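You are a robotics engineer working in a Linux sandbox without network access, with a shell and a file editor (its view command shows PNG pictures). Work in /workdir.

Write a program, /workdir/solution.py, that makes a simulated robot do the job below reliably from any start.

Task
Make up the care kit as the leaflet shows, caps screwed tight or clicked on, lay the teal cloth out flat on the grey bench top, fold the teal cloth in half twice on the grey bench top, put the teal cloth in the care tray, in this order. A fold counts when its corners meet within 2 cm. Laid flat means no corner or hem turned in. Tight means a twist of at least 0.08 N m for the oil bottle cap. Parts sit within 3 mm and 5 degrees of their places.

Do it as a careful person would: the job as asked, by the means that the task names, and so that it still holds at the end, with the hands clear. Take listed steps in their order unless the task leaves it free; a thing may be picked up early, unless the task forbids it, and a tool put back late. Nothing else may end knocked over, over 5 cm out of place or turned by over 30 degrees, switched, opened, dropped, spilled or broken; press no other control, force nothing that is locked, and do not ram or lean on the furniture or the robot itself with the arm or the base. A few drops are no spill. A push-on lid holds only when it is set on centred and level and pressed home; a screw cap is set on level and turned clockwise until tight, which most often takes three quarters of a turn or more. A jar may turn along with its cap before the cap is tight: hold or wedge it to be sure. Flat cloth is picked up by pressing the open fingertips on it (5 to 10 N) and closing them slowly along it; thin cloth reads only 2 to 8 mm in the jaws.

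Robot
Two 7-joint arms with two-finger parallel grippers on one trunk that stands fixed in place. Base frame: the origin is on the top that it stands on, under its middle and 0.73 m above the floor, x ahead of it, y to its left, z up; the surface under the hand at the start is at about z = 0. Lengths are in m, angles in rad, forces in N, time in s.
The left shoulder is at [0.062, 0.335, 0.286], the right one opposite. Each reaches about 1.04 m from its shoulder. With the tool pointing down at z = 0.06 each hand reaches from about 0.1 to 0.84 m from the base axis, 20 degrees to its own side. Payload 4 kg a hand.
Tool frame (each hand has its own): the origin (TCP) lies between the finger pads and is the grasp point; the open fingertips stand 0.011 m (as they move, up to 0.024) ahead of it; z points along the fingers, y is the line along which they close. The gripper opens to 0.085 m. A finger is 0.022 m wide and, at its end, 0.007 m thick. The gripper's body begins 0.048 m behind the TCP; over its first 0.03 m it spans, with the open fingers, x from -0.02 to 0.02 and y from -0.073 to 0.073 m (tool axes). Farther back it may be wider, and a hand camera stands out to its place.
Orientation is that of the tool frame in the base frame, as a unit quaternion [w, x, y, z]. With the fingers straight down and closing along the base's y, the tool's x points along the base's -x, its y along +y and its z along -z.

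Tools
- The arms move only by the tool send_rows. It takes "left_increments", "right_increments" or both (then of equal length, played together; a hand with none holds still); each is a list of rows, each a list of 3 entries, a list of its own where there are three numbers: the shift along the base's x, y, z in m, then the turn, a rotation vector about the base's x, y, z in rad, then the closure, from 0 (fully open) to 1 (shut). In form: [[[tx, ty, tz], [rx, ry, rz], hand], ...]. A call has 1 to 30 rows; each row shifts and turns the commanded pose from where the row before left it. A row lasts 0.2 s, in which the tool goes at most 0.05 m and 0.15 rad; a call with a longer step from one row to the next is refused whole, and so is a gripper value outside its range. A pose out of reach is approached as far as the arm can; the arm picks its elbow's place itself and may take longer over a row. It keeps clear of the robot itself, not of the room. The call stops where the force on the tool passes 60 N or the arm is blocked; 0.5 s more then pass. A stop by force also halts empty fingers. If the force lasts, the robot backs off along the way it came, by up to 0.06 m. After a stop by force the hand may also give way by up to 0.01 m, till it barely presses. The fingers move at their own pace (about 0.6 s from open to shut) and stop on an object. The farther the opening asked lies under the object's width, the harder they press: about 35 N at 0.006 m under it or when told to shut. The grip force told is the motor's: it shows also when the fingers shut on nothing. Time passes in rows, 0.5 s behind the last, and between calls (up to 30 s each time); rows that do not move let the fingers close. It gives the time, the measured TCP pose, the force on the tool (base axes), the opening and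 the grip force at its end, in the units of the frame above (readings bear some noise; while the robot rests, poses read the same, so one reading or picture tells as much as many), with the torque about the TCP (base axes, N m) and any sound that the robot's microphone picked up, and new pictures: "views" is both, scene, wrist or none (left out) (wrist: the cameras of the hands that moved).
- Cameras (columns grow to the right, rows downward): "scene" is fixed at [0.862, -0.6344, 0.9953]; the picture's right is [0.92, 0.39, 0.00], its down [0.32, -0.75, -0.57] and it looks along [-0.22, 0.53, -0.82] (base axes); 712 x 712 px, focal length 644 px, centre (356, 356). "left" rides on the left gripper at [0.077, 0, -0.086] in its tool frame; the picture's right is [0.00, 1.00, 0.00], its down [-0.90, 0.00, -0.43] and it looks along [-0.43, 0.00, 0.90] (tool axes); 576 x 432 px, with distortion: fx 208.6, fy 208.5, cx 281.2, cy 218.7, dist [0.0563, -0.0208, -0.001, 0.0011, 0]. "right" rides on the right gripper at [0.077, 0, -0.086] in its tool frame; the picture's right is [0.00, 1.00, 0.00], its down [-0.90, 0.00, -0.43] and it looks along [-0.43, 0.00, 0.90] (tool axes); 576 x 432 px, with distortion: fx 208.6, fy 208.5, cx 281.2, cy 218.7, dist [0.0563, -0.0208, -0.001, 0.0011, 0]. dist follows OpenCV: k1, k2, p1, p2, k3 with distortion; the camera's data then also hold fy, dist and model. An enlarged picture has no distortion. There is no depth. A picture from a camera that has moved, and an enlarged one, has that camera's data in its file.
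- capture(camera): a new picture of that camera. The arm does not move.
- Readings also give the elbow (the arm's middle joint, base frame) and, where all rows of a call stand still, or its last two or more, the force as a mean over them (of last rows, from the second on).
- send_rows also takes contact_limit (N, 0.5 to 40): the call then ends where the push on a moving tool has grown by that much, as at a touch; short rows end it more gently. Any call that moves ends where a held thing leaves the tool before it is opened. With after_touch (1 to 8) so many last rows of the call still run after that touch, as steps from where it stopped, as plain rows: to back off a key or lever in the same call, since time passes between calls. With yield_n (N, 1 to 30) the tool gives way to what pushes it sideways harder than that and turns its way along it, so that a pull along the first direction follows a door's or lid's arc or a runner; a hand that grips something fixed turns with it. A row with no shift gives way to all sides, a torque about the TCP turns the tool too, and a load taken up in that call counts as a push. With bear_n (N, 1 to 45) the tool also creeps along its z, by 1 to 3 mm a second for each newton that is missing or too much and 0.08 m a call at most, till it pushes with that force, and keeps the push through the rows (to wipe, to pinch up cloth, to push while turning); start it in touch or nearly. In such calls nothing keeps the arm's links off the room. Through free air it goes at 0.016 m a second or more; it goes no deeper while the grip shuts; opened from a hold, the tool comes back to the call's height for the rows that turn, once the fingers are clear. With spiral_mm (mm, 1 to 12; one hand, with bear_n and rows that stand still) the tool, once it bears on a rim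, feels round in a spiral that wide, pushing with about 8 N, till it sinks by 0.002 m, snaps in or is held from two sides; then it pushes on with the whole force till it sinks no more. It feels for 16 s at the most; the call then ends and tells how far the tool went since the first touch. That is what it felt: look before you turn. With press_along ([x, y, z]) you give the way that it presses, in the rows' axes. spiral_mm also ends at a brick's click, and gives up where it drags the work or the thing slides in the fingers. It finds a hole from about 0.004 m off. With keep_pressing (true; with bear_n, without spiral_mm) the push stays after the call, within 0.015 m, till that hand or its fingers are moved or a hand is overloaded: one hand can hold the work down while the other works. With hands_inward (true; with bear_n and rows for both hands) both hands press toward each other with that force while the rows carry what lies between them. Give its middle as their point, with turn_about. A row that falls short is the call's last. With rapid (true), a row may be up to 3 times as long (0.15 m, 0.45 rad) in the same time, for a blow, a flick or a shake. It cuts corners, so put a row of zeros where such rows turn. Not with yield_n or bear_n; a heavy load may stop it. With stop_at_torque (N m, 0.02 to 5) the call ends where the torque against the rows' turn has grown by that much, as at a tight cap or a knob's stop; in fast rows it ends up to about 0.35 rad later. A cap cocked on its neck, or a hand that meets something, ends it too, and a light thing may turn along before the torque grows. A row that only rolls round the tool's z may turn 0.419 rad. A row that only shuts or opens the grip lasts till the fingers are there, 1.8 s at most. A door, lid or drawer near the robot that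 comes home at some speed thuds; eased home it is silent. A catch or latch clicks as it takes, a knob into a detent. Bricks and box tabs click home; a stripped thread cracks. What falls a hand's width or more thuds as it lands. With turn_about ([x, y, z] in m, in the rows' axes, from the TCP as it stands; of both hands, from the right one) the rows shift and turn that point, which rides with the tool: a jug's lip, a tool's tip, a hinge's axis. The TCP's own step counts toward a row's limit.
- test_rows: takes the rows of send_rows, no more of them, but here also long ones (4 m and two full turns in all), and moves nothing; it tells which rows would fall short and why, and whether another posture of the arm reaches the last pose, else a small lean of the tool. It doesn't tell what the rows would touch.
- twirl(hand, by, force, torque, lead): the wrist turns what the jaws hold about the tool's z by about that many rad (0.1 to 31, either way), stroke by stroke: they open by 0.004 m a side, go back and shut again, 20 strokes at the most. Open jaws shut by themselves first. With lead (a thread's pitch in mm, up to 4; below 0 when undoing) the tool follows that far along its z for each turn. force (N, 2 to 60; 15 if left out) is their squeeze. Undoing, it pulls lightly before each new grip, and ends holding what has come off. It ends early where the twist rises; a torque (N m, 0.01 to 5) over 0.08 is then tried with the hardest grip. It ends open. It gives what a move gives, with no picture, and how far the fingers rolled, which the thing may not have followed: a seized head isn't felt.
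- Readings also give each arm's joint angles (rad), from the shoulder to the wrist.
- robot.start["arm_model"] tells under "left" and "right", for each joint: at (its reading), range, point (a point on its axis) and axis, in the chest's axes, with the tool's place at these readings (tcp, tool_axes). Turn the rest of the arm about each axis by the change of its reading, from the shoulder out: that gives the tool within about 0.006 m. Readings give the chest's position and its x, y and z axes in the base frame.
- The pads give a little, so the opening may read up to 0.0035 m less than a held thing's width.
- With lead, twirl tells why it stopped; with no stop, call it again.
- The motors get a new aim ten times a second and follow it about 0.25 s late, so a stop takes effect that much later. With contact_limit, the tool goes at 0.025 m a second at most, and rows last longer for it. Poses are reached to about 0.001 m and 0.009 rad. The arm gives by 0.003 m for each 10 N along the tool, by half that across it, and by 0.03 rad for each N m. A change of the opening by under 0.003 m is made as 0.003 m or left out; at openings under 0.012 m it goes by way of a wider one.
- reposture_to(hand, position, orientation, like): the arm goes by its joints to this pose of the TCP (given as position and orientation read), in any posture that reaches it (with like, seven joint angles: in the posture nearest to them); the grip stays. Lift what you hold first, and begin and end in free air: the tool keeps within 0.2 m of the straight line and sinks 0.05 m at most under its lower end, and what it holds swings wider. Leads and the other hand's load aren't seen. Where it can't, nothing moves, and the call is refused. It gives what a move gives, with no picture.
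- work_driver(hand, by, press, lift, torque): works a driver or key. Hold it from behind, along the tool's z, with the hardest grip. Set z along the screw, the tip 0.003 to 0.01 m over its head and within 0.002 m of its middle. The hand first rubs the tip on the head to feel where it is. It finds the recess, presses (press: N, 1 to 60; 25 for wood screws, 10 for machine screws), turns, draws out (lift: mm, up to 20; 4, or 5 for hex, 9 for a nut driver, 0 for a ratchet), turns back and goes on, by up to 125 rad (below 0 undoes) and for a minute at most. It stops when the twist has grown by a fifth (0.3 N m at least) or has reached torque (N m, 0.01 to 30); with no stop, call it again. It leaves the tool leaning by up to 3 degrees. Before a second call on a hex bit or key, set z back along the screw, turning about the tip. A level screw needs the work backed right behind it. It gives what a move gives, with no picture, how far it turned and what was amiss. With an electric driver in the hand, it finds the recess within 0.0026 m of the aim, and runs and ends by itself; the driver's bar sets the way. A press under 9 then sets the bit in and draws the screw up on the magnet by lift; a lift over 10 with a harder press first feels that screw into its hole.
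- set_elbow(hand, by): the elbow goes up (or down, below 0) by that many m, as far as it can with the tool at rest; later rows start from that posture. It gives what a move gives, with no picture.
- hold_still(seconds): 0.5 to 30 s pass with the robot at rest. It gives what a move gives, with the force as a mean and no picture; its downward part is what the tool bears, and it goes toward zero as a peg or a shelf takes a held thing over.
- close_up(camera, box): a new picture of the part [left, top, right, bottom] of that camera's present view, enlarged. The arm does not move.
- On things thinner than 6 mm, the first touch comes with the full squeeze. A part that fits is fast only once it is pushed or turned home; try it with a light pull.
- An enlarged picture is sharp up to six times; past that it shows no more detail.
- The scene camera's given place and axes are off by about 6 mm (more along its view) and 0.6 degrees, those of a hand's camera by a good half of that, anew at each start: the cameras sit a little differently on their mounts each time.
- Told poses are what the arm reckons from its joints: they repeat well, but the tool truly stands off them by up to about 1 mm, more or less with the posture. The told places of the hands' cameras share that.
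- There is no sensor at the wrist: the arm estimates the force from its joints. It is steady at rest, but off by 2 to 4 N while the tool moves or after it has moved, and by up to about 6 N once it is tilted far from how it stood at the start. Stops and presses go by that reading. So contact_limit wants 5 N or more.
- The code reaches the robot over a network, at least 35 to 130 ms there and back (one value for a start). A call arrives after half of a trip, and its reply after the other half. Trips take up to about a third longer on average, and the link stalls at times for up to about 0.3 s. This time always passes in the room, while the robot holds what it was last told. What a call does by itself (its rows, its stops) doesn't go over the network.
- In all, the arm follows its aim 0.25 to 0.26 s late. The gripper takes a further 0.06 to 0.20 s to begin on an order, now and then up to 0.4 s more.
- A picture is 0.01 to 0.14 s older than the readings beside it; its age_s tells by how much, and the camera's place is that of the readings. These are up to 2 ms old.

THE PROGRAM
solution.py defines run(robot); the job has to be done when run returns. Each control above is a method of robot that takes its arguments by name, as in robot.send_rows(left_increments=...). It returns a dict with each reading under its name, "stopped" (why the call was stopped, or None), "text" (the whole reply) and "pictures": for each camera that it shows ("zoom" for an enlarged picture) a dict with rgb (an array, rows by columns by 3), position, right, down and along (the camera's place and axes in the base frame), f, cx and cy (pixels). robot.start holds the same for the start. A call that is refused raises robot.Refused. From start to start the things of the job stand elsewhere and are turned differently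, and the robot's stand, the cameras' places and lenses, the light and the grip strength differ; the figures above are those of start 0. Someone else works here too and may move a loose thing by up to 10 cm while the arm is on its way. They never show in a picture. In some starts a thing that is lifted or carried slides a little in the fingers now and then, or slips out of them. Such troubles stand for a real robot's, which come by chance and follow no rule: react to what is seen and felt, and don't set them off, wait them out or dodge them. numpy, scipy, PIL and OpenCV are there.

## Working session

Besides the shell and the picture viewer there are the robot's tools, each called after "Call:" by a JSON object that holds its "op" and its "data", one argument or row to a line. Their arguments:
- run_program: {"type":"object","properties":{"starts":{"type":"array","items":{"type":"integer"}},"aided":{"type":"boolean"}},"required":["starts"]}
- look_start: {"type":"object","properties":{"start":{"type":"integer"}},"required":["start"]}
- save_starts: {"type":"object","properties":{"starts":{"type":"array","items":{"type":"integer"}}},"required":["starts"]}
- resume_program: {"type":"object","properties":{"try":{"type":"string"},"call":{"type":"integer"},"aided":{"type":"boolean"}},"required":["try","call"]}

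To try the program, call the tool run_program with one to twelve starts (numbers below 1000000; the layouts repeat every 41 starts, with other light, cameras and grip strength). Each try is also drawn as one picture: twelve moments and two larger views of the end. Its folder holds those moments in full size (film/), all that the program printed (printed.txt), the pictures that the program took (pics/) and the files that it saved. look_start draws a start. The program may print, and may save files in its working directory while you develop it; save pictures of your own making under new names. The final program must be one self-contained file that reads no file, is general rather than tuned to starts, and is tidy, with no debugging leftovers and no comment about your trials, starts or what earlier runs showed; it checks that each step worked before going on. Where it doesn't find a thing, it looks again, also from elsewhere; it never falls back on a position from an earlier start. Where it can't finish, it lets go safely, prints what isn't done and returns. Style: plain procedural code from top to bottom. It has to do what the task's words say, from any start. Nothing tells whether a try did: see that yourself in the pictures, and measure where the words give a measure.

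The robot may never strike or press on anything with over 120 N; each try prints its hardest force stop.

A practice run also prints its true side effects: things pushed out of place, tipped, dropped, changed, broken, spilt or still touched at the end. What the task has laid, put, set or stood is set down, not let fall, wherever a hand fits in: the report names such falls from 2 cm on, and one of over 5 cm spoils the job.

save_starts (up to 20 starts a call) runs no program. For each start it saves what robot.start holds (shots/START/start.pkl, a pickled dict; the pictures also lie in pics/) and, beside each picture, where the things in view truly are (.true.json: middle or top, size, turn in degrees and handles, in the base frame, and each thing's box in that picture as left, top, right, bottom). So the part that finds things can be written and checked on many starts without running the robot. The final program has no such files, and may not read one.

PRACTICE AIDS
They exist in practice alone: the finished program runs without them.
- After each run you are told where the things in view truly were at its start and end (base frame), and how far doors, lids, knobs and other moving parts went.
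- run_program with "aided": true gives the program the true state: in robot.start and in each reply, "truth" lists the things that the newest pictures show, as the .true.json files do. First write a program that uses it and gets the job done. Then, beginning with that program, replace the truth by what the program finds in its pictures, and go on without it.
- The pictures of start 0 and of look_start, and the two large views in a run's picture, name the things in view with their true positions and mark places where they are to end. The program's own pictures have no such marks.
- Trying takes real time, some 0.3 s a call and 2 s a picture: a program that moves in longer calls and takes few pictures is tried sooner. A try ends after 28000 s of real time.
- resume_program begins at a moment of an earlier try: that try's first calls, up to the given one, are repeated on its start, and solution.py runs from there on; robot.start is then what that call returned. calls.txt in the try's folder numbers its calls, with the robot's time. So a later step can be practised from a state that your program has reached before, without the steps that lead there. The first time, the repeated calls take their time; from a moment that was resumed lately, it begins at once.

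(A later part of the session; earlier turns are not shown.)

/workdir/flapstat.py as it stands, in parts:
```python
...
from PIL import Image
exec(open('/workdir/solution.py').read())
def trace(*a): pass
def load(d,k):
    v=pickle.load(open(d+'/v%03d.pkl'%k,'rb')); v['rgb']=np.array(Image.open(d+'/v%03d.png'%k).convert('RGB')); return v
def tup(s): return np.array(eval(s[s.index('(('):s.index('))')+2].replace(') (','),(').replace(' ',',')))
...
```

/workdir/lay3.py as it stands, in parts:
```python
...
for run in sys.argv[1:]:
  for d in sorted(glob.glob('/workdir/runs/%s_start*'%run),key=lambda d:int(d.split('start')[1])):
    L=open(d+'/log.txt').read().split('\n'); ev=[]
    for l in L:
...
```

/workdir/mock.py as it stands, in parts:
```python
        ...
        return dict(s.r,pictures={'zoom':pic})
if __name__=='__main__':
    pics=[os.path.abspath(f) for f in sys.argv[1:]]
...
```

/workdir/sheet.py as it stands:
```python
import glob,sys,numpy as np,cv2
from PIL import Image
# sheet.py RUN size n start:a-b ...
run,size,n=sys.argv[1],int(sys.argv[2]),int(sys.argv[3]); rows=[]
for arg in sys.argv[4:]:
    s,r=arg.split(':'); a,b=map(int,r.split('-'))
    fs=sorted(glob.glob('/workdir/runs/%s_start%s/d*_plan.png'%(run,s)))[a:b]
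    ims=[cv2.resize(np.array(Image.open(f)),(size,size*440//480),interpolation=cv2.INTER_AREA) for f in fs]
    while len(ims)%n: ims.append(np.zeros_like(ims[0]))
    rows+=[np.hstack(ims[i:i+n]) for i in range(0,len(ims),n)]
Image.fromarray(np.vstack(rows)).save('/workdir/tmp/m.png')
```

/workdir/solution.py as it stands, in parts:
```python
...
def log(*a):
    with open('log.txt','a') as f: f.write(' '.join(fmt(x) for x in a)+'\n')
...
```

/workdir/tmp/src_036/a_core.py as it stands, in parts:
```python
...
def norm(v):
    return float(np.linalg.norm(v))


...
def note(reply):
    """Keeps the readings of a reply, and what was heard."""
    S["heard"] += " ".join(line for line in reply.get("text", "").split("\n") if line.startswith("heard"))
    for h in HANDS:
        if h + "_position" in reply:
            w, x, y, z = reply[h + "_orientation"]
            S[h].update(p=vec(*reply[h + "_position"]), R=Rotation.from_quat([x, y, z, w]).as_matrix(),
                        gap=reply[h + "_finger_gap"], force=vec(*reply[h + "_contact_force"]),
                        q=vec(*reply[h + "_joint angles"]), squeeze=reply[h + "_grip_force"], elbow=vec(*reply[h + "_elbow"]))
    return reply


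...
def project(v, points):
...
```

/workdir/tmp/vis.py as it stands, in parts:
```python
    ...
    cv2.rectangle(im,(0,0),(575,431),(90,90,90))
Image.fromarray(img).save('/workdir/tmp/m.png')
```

```bash
cd /workdir && cat > corn.py <<'E'
import sys,re,pickle,glob,numpy as np,cv2
from PIL import Image
exec(open('/workdir/solution.py').read())
def load(d,k):
    v=pickle.load(open(d+'/v%03d.pkl'%k,'rb')); v['rgb']=np.array(Image.open(d+'/v%03d.png'%k).convert('RGB')); return v
def tup(s): return np.array(eval(s[s.index('(('):s.index('))')+2].replace(') (','),(').replace(' ',',')),float)
def cases(runs,tags):
  for run in runs:
    for d in sorted(glob.glob('/workdir/runs/%s_start*'%run),key=lambda d:int(d.split('start')[1])):
        L=open(d+'/log.txt').read().split('\n')
        for i,l in enumerate(L):
            if l.startswith('TRUTH') and l.split()[2] in tags and L[i+1].startswith('  snap'):
                k=int(L[i+1].split()[1]); yield run,d,l.split()[1],l.split()[2],tup(l),load(d,k-1),load(d,k)
if __name__=='__main__':
    ims=[]
    for run,d,s,tag,C,v0,v in cases(sys.argv[2:],sys.argv[1].split(',')):
        mx=1000*max(norm(a-b) for a in C for b in C)
        if mx>60: continue
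        c=np.median(C,0); u=project(v,c[None])[0]; r=int(0.04*v['f']/((c-v['position'])@v['along']))
        im=cv2.getRectSubPix(v['rgb'],(2*r,2*r),tuple(map(float,u))); k=250/(2*r); im=cv2.resize(im,(250,250),interpolation=cv2.INTER_CUBIC)
        im=np.clip(im*(110/np.median(im[...,1])),0,255).astype(np.uint8)
        for p in project(v,C): cv2.circle(im,tuple(int(x) for x in (p-u)*k+125),2,(255,0,0),-1)
        cv2.putText(im,'%s %s %s %d'%(run,s,tag,mx),(3,14),0,0.5,(255,255,0),1); ims.append(im)
    while len(ims)%6: ims.append(0*ims[0])
    Image.fromarray(np.vstack([np.hstack(ims[i:i+6]) for i in range(0,len(ims),6)])).save('/workdir/tmp/m.png')
E
python3 corn.py fold2,end 035 036; sed -n 1,304p src/a_core.py
```

```text
import itertools

import numpy as np
import cv2
from scipy import ndimage
from scipy.optimize import least_squares
from scipy.spatial.transform import Rotation

HANDS = ("left", "right")
EX, EY, EZ = np.eye(3)
OPEN = 0.085
SIDE_OF = {"left": 1, "right": -1}
S = {}


class Failed(Exception):
    """A step could not be done."""


# ---------------------------------------------------------------- geometry

def vec(*a):
    return np.array(a, float)


def norm(v):
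    return float(np.linalg.norm(v))


def unit(v):
    return np.asarray(v, float) / max(norm(v), 1e-12)


def rot(v):
    return cv2.Rodrigues(np.array(v, float))[0]


def rotvec(R):
    return Rotation.from_matrix(R).as_rotvec()


def wrap(a):
    return (a + np.pi) % (2 * np.pi) - np.pi


def heading(a):
    return vec(np.cos(a), np.sin(a), 0)


def bearing(v):
    return float(np.arctan2(v[1], v[0]))


def at(p, z):
    return vec(p[0], p[1], z)


def frame(z, y):
    """Axes (as columns) with the given z and with y as near to the given one as can be."""
    z = unit(z)
    x = unit(np.cross(y, z))
    return np.column_stack([x, np.cross(z, x), z])


def down(yaw, lean=0.0):
    """Tool pointing down, its camera looking along the heading yaw; lean swings the fingers that way."""
    return frame(-EZ * np.cos(lean) + heading(yaw) * np.sin(lean), heading(yaw + np.pi / 2))


def yaw_of(R):
    return bearing(R[:, 1]) - np.pi / 2


# ---------------------------------------------------------------- motion

def note(reply):
    """Keeps the readings of a reply, and what was heard."""
    S["heard"] += " ".join(line for line in reply.get("text", "").split("\n") if line.startswith("heard"))
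    for h in HANDS:
        if h + "_position" in reply:
            w, x, y, z = reply[h + "_orientation"]
            S[h].update(p=vec(*reply[h + "_position"]), R=Rotation.from_quat([x, y, z, w]).as_matrix(),
                        gap=reply[h + "_finger_gap"], force=vec(*reply[h + "_contact_force"]),
                        q=vec(*reply[h + "_joint angles"]), squeeze=reply[h + "_grip_force"], elbow=vec(*reply[h + "_elbow"]))
    return reply


def resync(h):
    """Takes the measured pose as the commanded one."""
    S[h].update(aim=S[h]["p"].copy(), aim_R=S[h]["R"].copy())


def begin(robot):
    S.update(robot=robot, first=robot.start, left={}, right={}, scene={}, things={}, placed=[], held=None, heard="")
    note(robot.start)
    for h in HANDS:
        S[h]["grip"] = closure(S[h]["gap"])
        resync(h)


def closure(gap):
    return float(np.clip(1 - gap / OPEN, 0, 1))


def reach_of_tips(gap):
    """How far the fingertips stand ahead of the TCP."""
    return 0.024 - 0.013 * (gap / OPEN) ** 2.6


def shoulder(h):
    return vec(0.06, 0.33 * SIDE_OF[h], 0.286)


def turn_between(h, p0, R0, roll, p1, R1):
    """Splits a turn into a swing of the tool's z and a roll round it that the last wrist joint allows."""
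    axis = np.cross(R0[:, 2], R1[:, 2])
    swing = unit(axis) * np.arctan2(norm(axis), R0[:, 2] @ R1[:, 2])
    twist = float(rotvec((rot(swing) @ R0).T @ R1)[2])
    swept = wrap(bearing(p1 - 0.31 * R1[:, 2] - shoulder(h)) - bearing(p0 - 0.31 * R0[:, 2] - shoulder(h)))
    ends = [(roll + SIDE_OF[h] * (t + swept), t) for t in (twist, twist - 2 * np.pi, twist + 2 * np.pi)]
    end, twist = min(ends, key=lambda e: 20 * max(0, abs(e[0]) - 3.0) + abs(e[1]))
    return swing, twist, end


def roll_along(h, poses):
    """The largest angle of the last wrist joint, and all its turning, on a way through these poses."""
    p, R, roll = S[h]["aim"], S[h]["aim_R"], S[h]["q"][6]
    most, turns = 0.0, []
    for p1, R1 in poses:
        _, twist, roll = turn_between(h, p, R, roll, p1, R1)
        p, R, most = p1, R1, max(most, abs(roll))
        turns.append(abs(twist))
    return most, turns


def arm_span(h, p, R):
    """From the shoulder to the wrist."""
    return norm(p - 0.31 * R[:, 2] - shoulder(h))


def leaned(h, p, R, axis=None, span=0.69):
    """The axes R, leaned no more than it takes to reach p with a bent elbow."""
    if axis is None:
        axis = unit(np.cross(p - shoulder(h), EZ))
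    options = [rot(axis * a) @ R for a in sorted(np.radians(np.arange(-40, 41, 2)), key=abs)]
    return min(options, key=lambda option: max(arm_span(h, p, option), span))


def rows_for(legs, coarse=False):
    """Poses for legs such as {"left": (position, axes, gap), "speed": m a second}; None keeps what is.

    With "direct" a hand rolls the short way whatever its wrist's angle; with "ease" its fingers move by degrees.
    """
    hands = [h for h in HANDS if any(h in leg for leg in legs)]
    state = {h: [S[h]["aim"], S[h]["aim_R"], S[h]["grip"], S[h]["q"][6]] for h in hands}
    poses = {h: [] for h in hands}
    for leg in legs:
        parts, n = {}, leg.get("rows", 1)
        for h in hands:
            p0, R0, g0, roll = state[h]
            p1, R1, gap = (tuple(leg.get(h, ())) + (None,) * 3)[:3]
            p1, R1 = (p0 if p1 is None else vec(*p1)), (R0 if R1 is None else R1)
            g1 = g0 if gap is None else closure(gap)
            swing, twist, roll = turn_between(h, p0, R0, 0.0 if leg.get("direct") else roll, p1, R1)
            n = max(n, norm(p1 - p0) / (0.2 * leg.get("speed", 0.24)), np.hypot(norm(swing), twist) / 0.147)
            parts[h], state[h] = (p0, p1, R0, swing, twist, g0, g1), [p1, R1, g1, roll]
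        n = int(np.ceil(min(n / 6, 4) if coarse else n - 1e-6))
        for h, (p0, p1, R0, swing, twist, g0, g1) in parts.items():
            for t in np.arange(1, n + 1) / n:
                g = g0 + t * (g1 - g0) if leg.get("ease") else g1
                poses[h].append((p0 + t * (p1 - p0), rot(t * swing) @ R0 @ rot(EZ * t * twist), g))
    return poses


def increments(poses):
    rows = {}
    for h, path in poses.items():
        before = [(S[h]["aim"], S[h]["aim_R"], 0)] + path
        rows[h + "_increments"] = [[(p - p0).tolist(), rotvec(R @ R0.T).tolist(), float(np.clip(g, 0, 1))]
                                   for (p0, R0, _), (p, R, g) in zip(before, path)]
    return rows


def reachable(*legs):
    try:
        text = S["robot"].test_rows(**increments(rows_for(legs, coarse=True)))["text"]
    except S["robot"].Refused as refusal:
        text = "fall short " + str(refusal)
    trace("test", text)
    return "fall short" not in text


def miss(h):
    """How far the hand is from its commanded pose, a turn counting as the way it makes 0.15 m off."""
    return max(norm(S[h]["p"] - S[h]["aim"]), 0.15 * norm(rotvec(S[h]["R"] @ S[h]["aim_R"].T)))


def move(*legs, **options):
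    """Plays the legs one after the other; gives the last reply, with "done" if nothing stopped them."""
    poses = rows_for(legs)
    count = len(next(iter(poses.values())))
    for first in range(0, count, 30):
        part = {h: path[first:first + 30] for h, path in poses.items()}
        reply = note(S["robot"].send_rows(**increments(part), **options))
        for h, path in part.items():
            S[h].update(zip(("aim", "aim_R", "grip"), path[-1]))
        if not reply["stopped"] and "bear_n" not in options and max(map(miss, part)) > 0.003:
            reply = note(S["robot"].send_rows(**increments({h: path[-1:] for h, path in part.items()})))
        reply["done"] = not reply["stopped"] and ("bear_n" in options or max(map(miss, part)) < 0.014)
        trace("move", reply, poses)
        for h in part:
            if reply["stopped"] or "bear_n" in options or (miss(h) > 0.002 and norm(S[h]["force"]) < 8):
                resync(h)
        if not reply["done"]:
            break
    return reply


def done(reply):
    return reply["done"]


def go(h, p=None, R=None, gap=None, speed=0.24, **options):
    return move({h: (p, R, gap), "speed": speed}, **options)


# ---------------------------------------------------------------- pictures

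def view_of(camera, pic):
    """A picture with its camera's place, corrected by what is known of the mount."""
    v = dict(rgb=pic["rgb"], camera=camera, f=pic["f"], fy=pic.get("fy", pic["f"]), cx=pic["cx"], cy=pic["cy"],
             dist=pic.get("dist"), told_p=vec(*pic["position"]),
             told_R=Rotation.from_matrix(np.column_stack([pic["right"], pic["down"], pic["along"]])).as_matrix())
    if camera in HANDS:
        v.update(tcp=S[camera]["p"].copy(), tool=S[camera]["R"].copy(), gap=S[camera]["gap"])
    return mounted(v, S[camera].get("mount", np.zeros(6)))


def mounted(v, mount):
    return dict(v, p=v["told_p"] + v["told_R"] @ mount[:3], R=v["told_R"] @ rot(mount[3:]))


def project(v, points):
    q = (np.asarray(points, float) - v["p"]) @ v["R"]
    z = np.maximum(q[..., 2], 1e-3)
    x, y = q[..., 0] / z, q[..., 1] / z
    if v["dist"] is not None:
        k1, k2, p1, p2, _ = v["dist"]
        r2 = np.minimum(x * x + y * y, 3.0)
        s = 1 + k1 * r2 + k2 * r2 * r2
        x, y = x * s + 2 * p1 * x * y + p2 * (r2 + 2 * x * x), y * s + p1 * (r2 + 2 * y * y) + 2 * p2 * x * y
    return np.stack([v["f"] * x + v["cx"] - 0.5, v["fy"] * y + v["cy"] - 0.5], -1)


def ray(v, pixel):
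    return unit(v["R"] @ vec((pixel[0] + 0.5 - v["cx"]) / v["f"], (pixel[1] + 0.5 - v["cy"]) / v["fy"], 1))


def camera_now(camera):
    """The camera's whole view as it stands now, without a picture."""
    first = S["first"]
    v = view_of(camera, first["pictures"][camera])
    if camera in HANDS:
        w, x, y, z = first[camera + "_orientation"]
        turn = S[camera]["R"] @ Rotation.from_quat([x, y, z, w]).as_matrix().T
        v["told_p"] = S[camera]["p"] + turn @ (v["told_p"] - vec(*first[camera + "_position"]))
        v["told_R"] = turn @ v["told_R"]
    return mounted(v, np.zeros(6))


def snap(camera, centre, radius, height=None):
    """An enlarged picture of a ball round centre, or of a drum of that half height."""
    v = camera_now(camera)
    if height is None:
        across = frame(centre - v["p"], v["R"][:, 1])
        rim = [centre + radius * across @ heading(a) for a in np.arange(12) * np.pi / 6]
    else:
        rim = [centre + radius * heading(a) + EZ * z for a in np.arange(12) * np.pi / 6 for z in (-height, height)]
    uv = project(v, rim)
    size = vec(v["rgb"].shape[1], v["rgb"].shape[0])
    low, high = np.clip(uv.min(0), 0, size), np.clip(uv.max(0), 0, size)
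    half = np.minimum(np.maximum((high - low) / 2, size / 12), size / 2)
    middle = np.clip((low + high) / 2, half, size - half)
    box = [int(round(b)) for b in (*(middle - half), *(middle + half))]
    reply = note(S["robot"].close_up(camera=camera, box=box))
    v = view_of(camera, reply["pictures"]["zoom"])
    trace("snap", reply, v)
    return v


def hand_for_eye(h, eye, R):
    """Where the TCP has to be for the hand's camera to be at eye."""
    return vec(*eye) - R @ vec(0.077, 0, -0.086)


def plan_view(v, centre, half, z=0.0, pitch=0.001, image=None):
    """The picture redrawn on the level z: rows run along x, columns along y. Also gives what was in view."""
    n = int(round(2 * half / pitch))
    steps = (np.arange(n) + 0.5) * pitch - half
    x, y = np.meshgrid(centre[0] + steps, centre[1] + steps, indexing="ij")
    uv = project(v, np.stack([x, y, np.full_like(x, z)], -1)).astype(np.float32)
    image = v["rgb"] if image is None else image
    seen = cv2.remap(np.ones(image.shape[:2], np.uint8), uv[..., 0], uv[..., 1], cv2.INTER_NEAREST) > 0
    return cv2.remap(image, uv[..., 0], uv[..., 1], cv2.INTER_LINEAR), seenTraceback (most recent call last):
  File "/workdir/corn.py", line 19, in <module>
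    c=np.median(C,0); u=project(v,c[None])[0]; r=int(0.04*v['f']/((c-v['position'])@v['along']))
                                                                     ~^^^^^^^^^^^^
KeyError: 'position'
```

View /workdir/tmp/m.png

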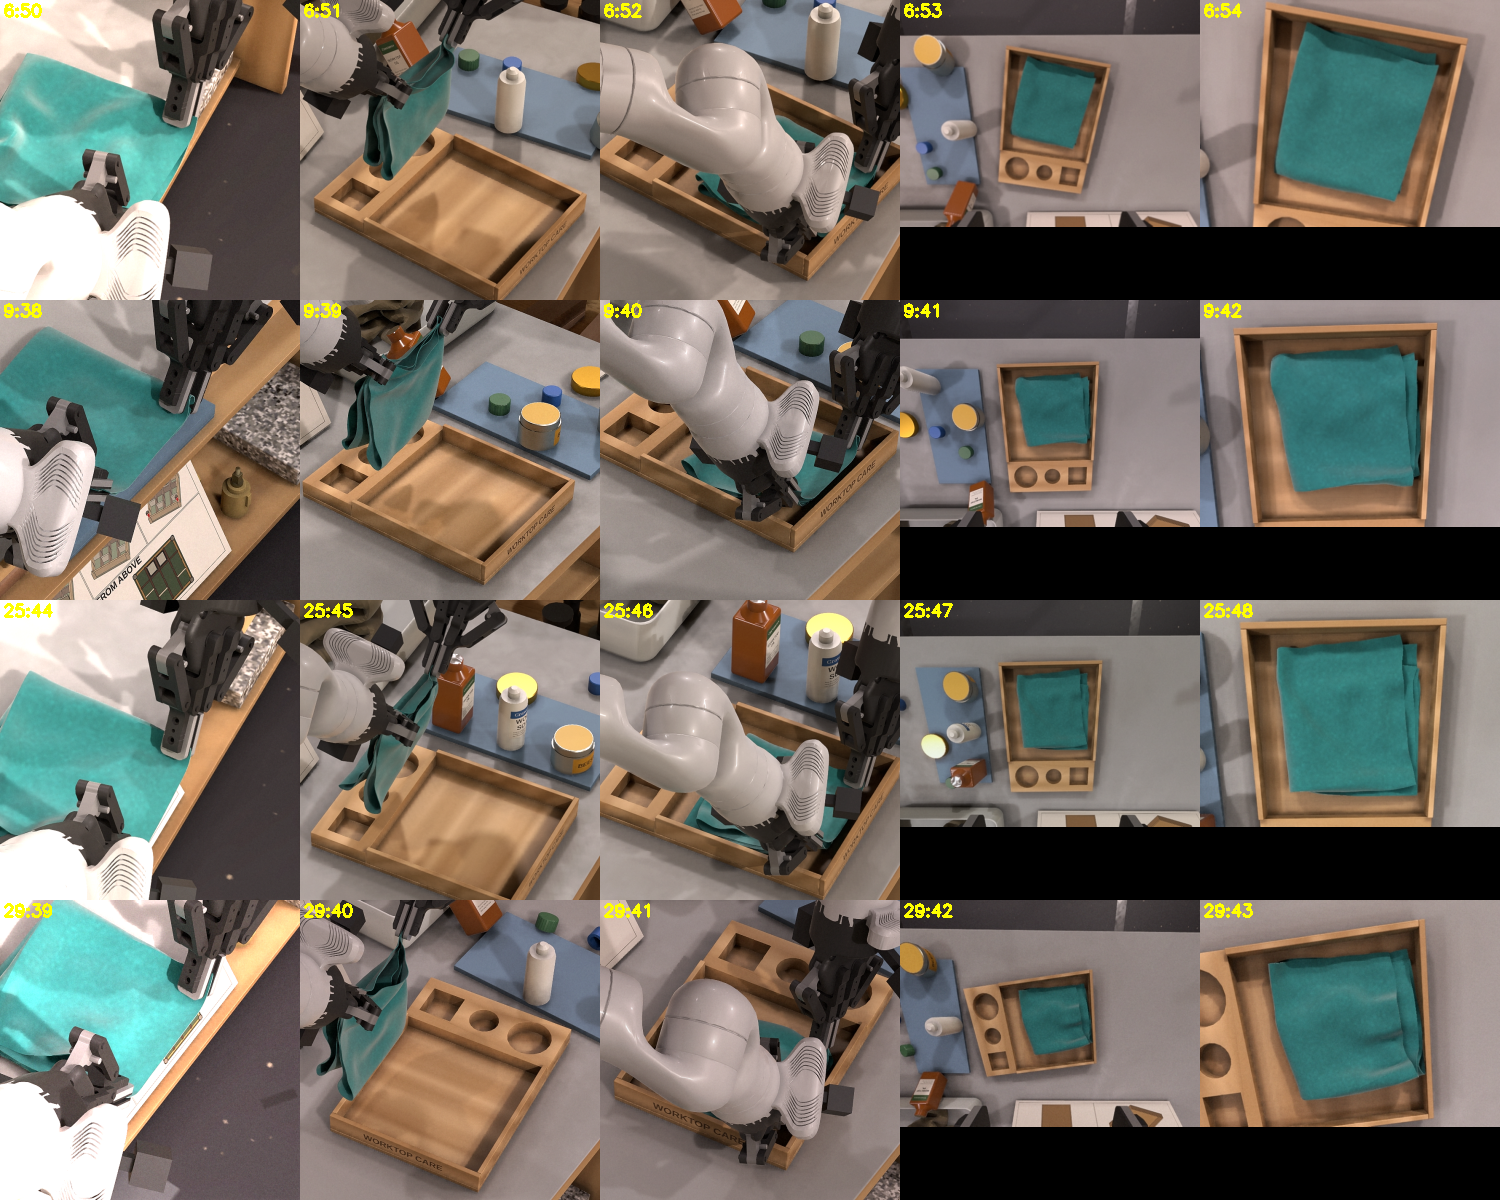

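```bash
cd /workdir && sed -i "s/((c-v\['position'\])@v\['along'\])/((c-v['p'])@v['R'][:,2])/" corn.py && python3 corn.py fold2,end 035 036
```

```text
(no output)
```

View /workdir/tmp/m.png

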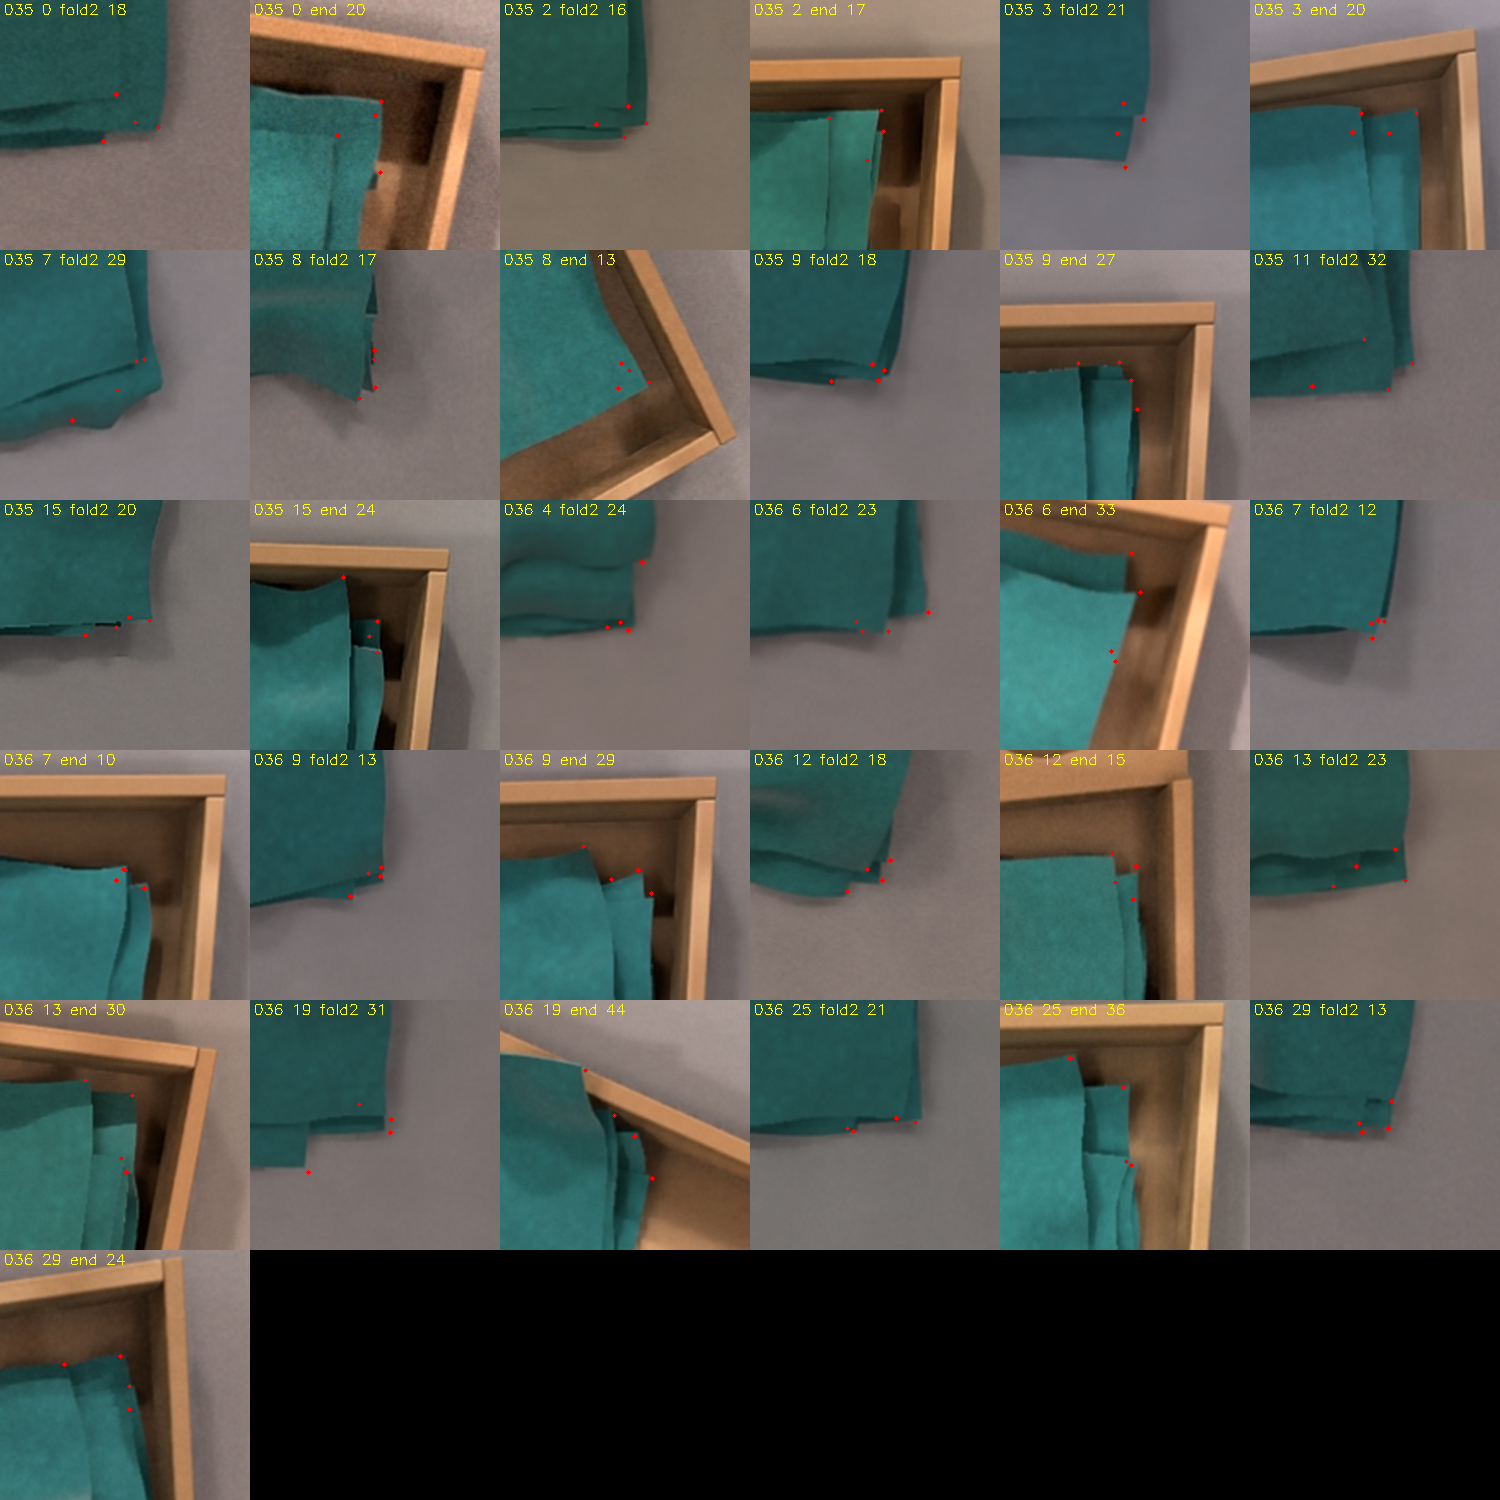

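```bash
cd /workdir && for s in 4 5 6 11 12 13 19 25 29; do echo == $s; grep -E "^(BRUSH|TRUTH.* (near|brushed|flat) )" runs/036_start$s/log.txt | cut -c1-200; grep -B1 -E "^TRUTH.* flat" runs/036_start$s/log.txt | head -1 | cut -c1-150; done; python3 sheet.py 036 250 6 4:5-11 5:7-13 5:10-16
```

```text
== 4
TRUTH 4 near A0.93 0.91 0.016 pairs [267.0, 275.0, 277.0, 278.0, 385.0, 390.0] ((0.378 0.092 0.013) (0.395 -0.174 0.016) (0.673 -0.163 0.013) (0.652 0.113 0.003))
BRUSH right [0.6803, -0.1703, 0.0] 0.0066
TRUTH 4 brushed A0.93 0.92 0.016 pairs [267.0, 275.0, 279.0, 283.0, 385.0, 395.0] ((0.378 0.092 0.013) (0.395 -0.174 0.016) (0.674 -0.169 0.009) (0.652 0.113 0.003))
TRUTH 4 flat A0.96 0.94 0.015 pairs [277.0, 278.0, 285.0, 293.0, 392.0, 408.0] ((0.353 0.069 0.004) (0.367 -0.208 0.015) (0.652 -0.209 0.007) (0.63 0.083 0.002))
FLAT 0.009 0.9555 [0.2806, 0.2822, 0.295, 0.2893] [0.0049, 0.0017, 0.0008, 0.0066] 0.0055
== 5
TRUTH 5 near A0.83 0.82 0.034 pairs [208.0, 242.0, 267.0, 268.0, 330.0, 363.0] ((0.605 0.108 0.007) (0.399 0.078 0.012) (0.396 -0.189 0.002) (0.656 -0.128 0.023))
BRUSH left [0.3846, 0.067, 0.0] 0.008
BRUSH left [0.3955, -0.192, 0.0] 0.007
BRUSH right [0.6865, -0.1498, 0.0] 0.024
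TRUTH 5 brushed A0.88 0.87 0.026 pairs [249.0, 269.0, 274.0, 278.0, 361.0, 394.0] ((0.655 0.112 0.009) (0.411 0.064 0.009) (0.421 -0.205 0.002) (0.694 -0.159 0.026))
TRUTH 5 near A0.92 0.91 0.017 pairs [271.0, 274.0, 282.0, 287.0, 390.0, 397.0] ((0.669 -0.213 0.015) (0.671 0.074 0.006) (0.4 0.079 0.003) (0.388 -0.195 0.01))
BRUSH left [0.6794, 0.0769, 0.0] 0.0068
TRUTH 5 brushed A0.93 0.91 0.017 pairs [274.0, 274.0, 282.0, 288.0, 393.0, 397.0] ((0.669 -0.213 0.015) (0.674 0.075 0.003) (0.4 0.079 0.003) (0.388 -0.195 0.01))
== 6
TRUTH 6 near A0.95 0.95 0.011 pairs [278.0, 284.0, 285.0, 291.0, 395.0, 410.0] ((0.674 -0.187 0.001) (0.678 0.097 0.001) (0.393 0.111 0.002) (0.396 -0.18 0.001))
BRUSH left [0.3886, -0.1759, 0.0] 0.0074
TRUTH 6 brushed A0.95 0.96 0.011 pairs [283.0, 284.0, 285.0, 290.0, 398.0, 410.0] ((0.674 -0.187 0.001) (0.678 0.097 0.001) (0.393 0.111 0.002) (0.391 -0.179 0.001))
TRUTH 6 flat A0.98 0.98 0.006 pairs [289.0, 290.0, 292.0, 294.0, 409.0, 415.0] ((0.677 -0.19 0.001) (0.682 0.102 0.001) (0.393 0.113 0.002) (0.387 -0.181 0.001))
FLAT 0.009 0.978 [0.2909, 0.2913, 0.2857, 0.2905] [0.0012, 0.0014, 0.0031, 0.0039] 0.0048
== 11
TRUTH 11 near A0.92 0.93 0.017 pairs [263.0, 279.0, 283.0, 283.0, 385.0, 399.0] ((0.668 -0.181 0.013) (0.677 0.102 0.005) (0.394 0.109 0.002) (0.405 -0.17 0.003))
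BRUSH left [0.3985, -0.1674, 0.0] 0.0071
BRUSH right [0.6785, -0.1833, 0.0] 0.0096
TRUTH 11 brushed A0.94 0.94 0.011 pairs [280.0, 280.0, 284.0, 287.0, 391.0, 409.0] ((0.678 -0.185 0.007) (0.678 0.102 0.005) (0.394 0.109 0.002) (0.398 -0.171 0.003))
TRUTH 11 flat A0.97 0.98 0.01 pairs [286.0, 289.0, 292.0, 292.0, 402.0, 417.0] ((0.683 -0.186 0.007) (0.681 0.103 0.005) (0.389 0.11 0.002) (0.397 -0.182 0.003))
FLAT 0.009 0.975 [0.29, 0.288, 0.2896, 0.2912] [0.0036, 0.0019, 0.002, 0.0011] 0.0041
== 12
TRUTH 12 near A0.95 0.94 0.011 pairs [270.0, 281.0, 286.0, 291.0, 399.0, 399.0] ((0.379 0.07 0.004) (0.397 -0.215 0.002) (0.667 -0.206 0.001) (0.66 0.085 0.007))
BRUSH left [0.6655, 0.0872, 0.0] 0.0069
BRUSH left [0.38, 0.078, 0.0] 0.0081
TRUTH 12 brushed A0.95 0.94 0.011 pairs [270.0, 283.0, 286.0, 292.0, 400.0, 400.0] ((0.378 0.07 0.004) (0.397 -0.215 0.002) (0.667 -0.206 0.001) (0.661 0.086 0.007))
TRUTH 12 flat A0.97 0.97 0.009 pairs [286.0, 289.0, 290.0, 295.0, 409.0, 411.0] ((0.383 0.073 0.005) (0.397 -0.213 0.002) (0.687 -0.204 0.001) (0.671 0.091 0.006))
FLAT 0.009 0.9704 [0.2841, 0.2821, 0.2929, 0.2943] [0.0032, 0.0007, 0.0012, 0.0042] 0.008
== 13
TRUTH 13 near A0.96 0.96 0.01 pairs [274.0, 283.0, 290.0, 291.0, 397.0, 408.0] ((0.672 -0.249 0.001) (0.398 -0.248 0.003) (0.387 0.043 0.001) (0.67 0.041 0.003))
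BRUSH right [0.6794, -0.2491, 0.0] 0.0069
TRUTH 13 brushed A0.97 0.95 0.011 pairs [280.0, 285.0, 287.0, 295.0, 395.0, 416.0] ((0.682 -0.261 0.001) (0.397 -0.248 0.002) (0.394 0.039 0.001) (0.674 0.034 0.001))
TRUTH 13 flat A0.98 0.97 0.008 pairs [288.0, 291.0, 291.0, 293.0, 404.0, 418.0] ((0.684 -0.261 0.001) (0.393 -0.254 0.003) (0.391 0.037 0.001) (0.679 0.032 0.002))
FLAT 0.009 0.979 [0.2903, 0.2944, 0.2905, 0.2845] [0.0016, 0.0039, 0.0021, 0.0019] 0.0032
== 19
TRUTH 19 near A0.94 0.93 0.014 pairs [272.0, 279.0, 284.0, 288.0, 395.0, 400.0] ((0.674 0.072 0.004) (0.672 -0.2 0.002) (0.388 -0.207 0.001) (0.395 0.081 0.001))
BRUSH left [0.3918, -0.2136, 0.0] 0.0076
BRUSH right [0.6752, -0.206, 0.0] 0.0087
TRUTH 19 brushed A0.95 0.94 0.014 pairs [276.0, 279.0, 288.0, 289.0, 400.0, 400.0] ((0.674 0.072 0.004) (0.676 -0.204 0.001) (0.387 -0.207 0.001) (0.395 0.081 0.001))
TRUTH 19 flat A0.98 0.96 0.009 pairs [288.0, 290.0, 291.0, 292.0, 410.0, 412.0] ((0.681 0.077 0.005) (0.672 -0.211 0.001) (0.382 -0.206 0.001) (0.389 0.085 0.001))
FLAT 0.009 0.9806 [0.2912, 0.2881, 0.2866, 0.2952] [0.0015, 0.0033, 0.0031, 0.0053] 0.005
== 25
TRUTH 25 near A0.90 0.9 0.023 pairs [230.0, 272.0, 276.0, 290.0, 352.0, 401.0] ((0.423 -0.158 0.013) (0.699 -0.163 0.001) (0.705 0.127 0.002) (0.476 0.109 0.001))
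BRUSH left [0.4289, 0.0916, 0.0] 0.0231
BRUSH left [0.4144, -0.1666, 0.0] 0.0084
TRUTH 25 brushed A0.93 0.91 0.018 pairs [249.0, 275.0, 279.0, 287.0, 366.0, 403.0] ((0.385 -0.124 0.013) (0.664 -0.127 0.001) (0.671 0.16 0.001) (0.422 0.148 0.001))
TRUTH 25 near A0.97 0.97 0.009 pairs [281.0, 285.0, 286.0, 291.0, 400.0, 409.0] ((0.392 0.105 0.006) (0.4 -0.181 0.004) (0.681 -0.184 0.001) (0.677 0.107 0.001))
TRUTH 25 flat A0.99 0.99 0.009 pairs [287.0, 290.0, 294.0, 295.0, 409.0, 416.0] ((0.386 0.108 0.007) (0.395 -0.182 0.003) (0.682 -0.184 0.001) (0.681 0.11 0.001))
FLAT 0.009 0.9908 [0.29, 0.2862, 0.2925, 0.298] [0.0013, 0.0006, 0.0028, 0.0054] 0.004
== 29
TRUTH 29 near A0.97 0.97 0.014 pairs [278.0, 281.0, 283.0, 291.0, 397.0, 405.0] ((0.422 -0.224 0.006) (0.703 -0.226 0.002) (0.705 0.065 0.001) (0.427 0.059 0.013))
BRUSH left [0.418, 0.0645, 0.0] 0.0075
BRUSH left [0.4155, -0.2258, 0.0] 0.0069
TRUTH 29 brushed A0.97 0.97 0.014 pairs [282.0, 283.0, 288.0, 291.0, 403.0, 406.0] ((0.42 -0.224 0.005) (0.703 -0.226 0.002) (0.705 0.065 0.001) (0.423 0.064 0.009))
TRUTH 29 flat A0.98 0.97 0.011 pairs [286.0, 286.0, 288.0, 293.0, 407.0, 409.0] ((0.415 -0.22 0.005) (0.701 -0.228 0.003) (0.708 0.065 0.001) (0.42 0.066 0.011))
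FLAT 0.009 0.977 [0.2886, 0.2909, 0.2906, 0.2886] [0.0015, 0.0049, 0.0011, 0.0026] 0.0037
```

View /workdir/tmp/m.png

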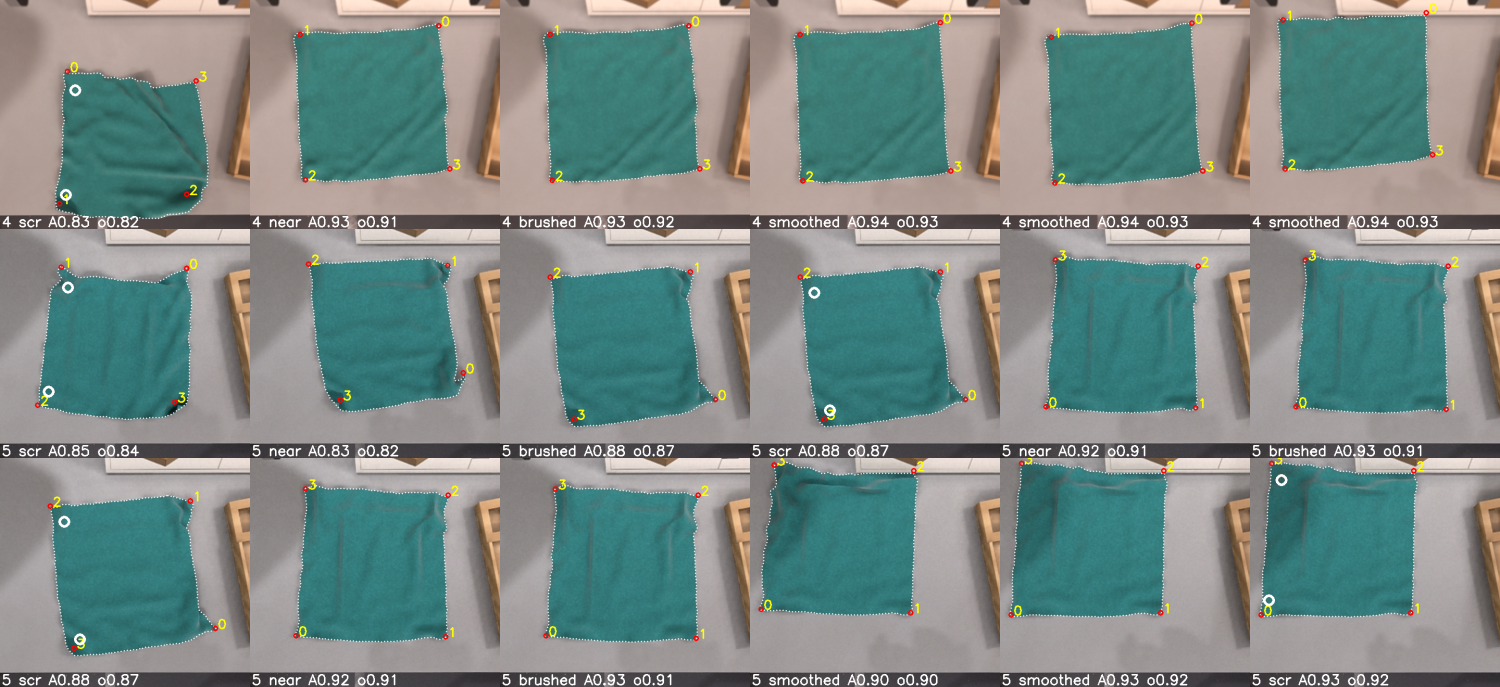

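```bash
cd /workdir && awk '/TRUTH 5 brushed A0.93/{p=1} p' runs/036_start5/log.txt | head -40 | cut -c1-420; echo; awk '/TRUTH 4 brushed/{p=1} /TRUTH 4 flat/{p=0} p' runs/036_start4/log.txt | grep -E "^(SMOOTH|TRUTH)" | cut -c1-200
```

```text
TRUTH 5 brushed A0.93 0.91 0.017 pairs [274.0, 274.0, 282.0, 288.0, 393.0, 397.0] ((0.669 -0.213 0.015) (0.674 0.075 0.003) (0.4 0.079 0.003) (0.388 -0.195 0.01))
FLAT 0.036 0.9257 [0.2623, 0.2933, 0.2904, 0.2814] [0.0015, 0.0022, 0.0042, 0.0046] 0.0076
SMOOTH 0.0318 1 0 True
  mv t=376.6 w=1383 (l 27 [0.4139, 0.0577, 0.0279] e [0.1, 1.5, 0.9] gap 0.0 29.9 F [-1.8, 0.4, -0.3] q7 2.306 el 0.598 ) (r 27 [0.4003, -0.1792, 0.0271] e [-0.3, -1.6, 0.1] gap 0.0 28.9 F [-0.4, 2.8, 0.0] q7 0.059 el 0.619 )
  mv t=378.7 w=1391 (l 7 [0.4152, 0.0751, 0.025] e [0.2, -1.6, -2.9] gap 0.0 29.9 F [-1.6, -1.8, 3.9] q7 2.327 el 0.6 ) (r 7 [0.4, -0.1977, 0.0252] e [0.8, 0.5, -1.9] gap 0.0 29.2 F [1.0, 4.2, 4.6] q7 0.115 el 0.621 )
  mv t=381.1 w=1399 (l 5 [0.4145, 0.128, 0.2131] e [-0.7, 2.9, -1.9] gap 0.0 30.5 F [-1.0, 2.4, 1.2] q7 2.545 el 0.68 ) (r 5 [0.399, -0.2498, 0.2135] e [-1.0, -2.1, -1.7] gap 0.0 28.7 F [-0.3, 1.2, 1.1] q7 -0.093 el 0.695 )
  mv t=387.1 w=1407 (l 23 [0.5068, -0.0621, 0.3356] e [0.9, -1.0, -0.5] gap 0.0847 0.1 F [-1.1, 2.7, 0.6] q7 -0.648 el 0.617 ) (r 23 [0.4203, -0.4508, 0.2795] e [0.3, -0.8, -0.5] gap 0.0853 0.1 F [-0.1, 2.5, 0.0] q7 0.532 el 0.694 )
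  snap 34 left
TRUTH 5 smoothed A0.90 0.9 0.021 pairs [268.0, 273.0, 278.0, 287.0, 386.0, 396.0] ((0.619 -0.28 0.015) (0.626 0.007 0.006) (0.353 0.013 0.004) (0.342 -0.255 0.006))
FLAT 0.036 0.8964 [0.2715, 0.2797, 0.2927, 0.2683] [0.0032, 0.0013, 0.0011, 0.0032] 0.0092
SMOOTH 0.0292 0 -1 False
SMOOTH 0.0234 1 0 False
SMOOTH 0.0132 2 1 True
  mv t=393.8 w=1423 (l 17 [0.3592, -0.233, 0.0298] e [1.3, -0.3, 0.6] gap 0.0 29.1 F [-0.3, 1.9, 2.1] q7 0.066 el 0.461 ) (r 17 [0.6079, -0.2683, 0.0267] e [0.7, -0.4, -0.3] gap 0.0 26.8 F [-0.4, -0.4, 1.7] q7 -1.166 el 0.491 )
  mv t=395.5 w=1431 (l 5 [0.3504, -0.2335, 0.0267] e [1.7, -1.7, -3.1] gap 0.0 29.0 F [-0.2, 1.0, 2.9] q7 0.037 el 0.464 ) (r 5 [0.6189, -0.2688, 0.0251] e [0.5, 0.7, -1.6] gap 0.0 26.7 F [-1.5, 0.1, 5.9] q7 -1.182 el 0.485 )
  mv t=401.8 w=1456 (l 5 [0.35, -0.23, 0.1119] e [-0.4, -46.5, -104.8] gap 0.0 28.4 F [-1.6, 1.2, 1.3] q7 1.237 el 0.561 OFF) (r 5 [0.6193, -0.2859, 0.1399] e [0.4, 32.9, -75.2] gap 0.0 26.9 F [0.0, 2.8, 1.6] q7 -1.241 el 0.541 OFF)
  mv t=403.9 w=1459 (l 14 [0.3497, -0.2302, 0.1379] e [-156.2, -169.1, -198.2] gap 0.0853 0.0 F [-1.0, 0.2, 0.8] q7 1.201 el 0.572 OFF) (r 14 [0.6188, -0.2862, 0.1701] e [198.8, 163.8, -109.9] gap 0.0853 0.1 F [1.3, 1.3, 1.7] q7 -1.264 el 0.554 OFF)
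  mv t=407.1 w=1463 (r 12 [0.4499, -0.4496, 0.3294] e [-0.1, 0.4, -0.6] gap 0.0853 0.1 F [0.8, 1.1, -1.0] q7 0.506 el 0.69 )
  mv t=410.9 w=1467 (l 15 [0.4505, 0.4494, 0.33] e [0.5, -0.6, 0.0] gap 0.0853 0.1 F [0.5, -0.2, -0.5] q7 0.775 el 0.662 )
  mv t=411.7 w=1469 (r 1 [0.45, -0.4495, 0.3292] e [0.0, 0.5, -0.8] gap 0.0853 0.1 F [0.6, 1.2, -1.1] q7 0.504 el 0.689 )
  mv t=414.7 w=1474 (l 11 [0.5061, -0.0627, 0.3361] e [0.2, -1.6, 0.0] gap 0.0853 0.2 F [0.0, 1.1, -1.0] q7 -0.323 el 0.561 ) (r 11 [0.4205, -0.4495, 0.28] e [0.5, 0.5, 0.0] gap 0.0853 0.1 F [0.0, 0.8, 1.6] q7 0.518 el 0.694 )
  snap 35 left
TRUTH 5 smoothed A0.93 0.92 0.018 pairs [273.0, 273.0, 287.0, 292.0, 392.0, 403.0] ((0.63 -0.28 0.01) (0.626 0.007 0.008) (0.353 0.013 0.004) (0.339 -0.26 0.007))
FLAT 0.036 0.9294 [0.2779, 0.2958, 0.2909, 0.267] [0.0014, 0.0024, 0.0004, 0.0026] 0.0059
SMOOTH 0.027 0 -1 False
SMOOTH 0.0176 1 0 False
FLAT 0.009 0.9294 [0.2779, 0.2958, 0.2909, 0.267] [0.0014, 0.0024, 0.0004, 0.0026] 0.0059
STROKE 2.5778 [176.0, -86.0, -274.0, 266.0] 0.1878 [-1.0, -0.0, -0.0] 8
TRUTH 5 scr A0.93 0.92 0.018 pairs [273.0, 273.0, 287.0, 292.0, 392.0, 403.0] ((0.63 -0.28 0.01) (0.626 0.007 0.008) (0.353 0.013 0.004) (0.339 -0.26 0.007))

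TRUTH 4 brushed A0.93 0.92 0.016 pairs [267.0, 275.0, 279.0, 283.0, 385.0, 395.0] ((0.378 0.092 0.013) (0.395 -0.174 0.016) (0.674 -0.169 0.009) (0.652 0.113 0.003))
SMOOTH 0.0218 1 0 True
TRUTH 4 smoothed A0.94 0.93 0.016 pairs [270.0, 280.0, 284.0, 285.0, 390.0, 401.0] ((0.372 0.095 0.007) (0.395 -0.174 0.016) (0.675 -0.168 0.01) (0.656 0.115 0.003))
SMOOTH 0.0171 1 0 True
TRUTH 4 smoothed A0.94 0.93 0.016 pairs [272.0, 279.0, 284.0, 284.0, 388.0, 403.0] ((0.373 0.098 0.006) (0.4 -0.172 0.016) (0.679 -0.164 0.01) (0.656 0.119 0.003))
SMOOTH 0.0153 2 1 True
TRUTH 4 smoothed A0.94 0.93 0.016 pairs [273.0, 277.0, 283.0, 285.0, 387.0, 404.0] ((0.353 0.069 0.004) (0.367 -0.207 0.016) (0.652 -0.202 0.01) (0.626 0.08 0.003))
SMOOTH 0.015 0 -1 True
TRUTH 4 smoothed A0.95 0.94 0.016 pairs [275.0, 277.0, 284.0, 292.0, 389.0, 408.0] ((0.353 0.069 0.004) (0.367 -0.207 0.016) (0.651 -0.21 0.007) (0.628 0.081 0.002))
SMOOTH 0.0136 2 1 False
SMOOTH 0.009 0 2 True
TRUTH 4 smoothed A0.96 0.94 0.015 pairs [277.0, 278.0, 285.0, 293.0, 392.0, 408.0] ((0.353 0.069 0.004) (0.367 -0.208 0.015) (0.652 -0.209 0.007) (0.63 0.083 0.002))
```

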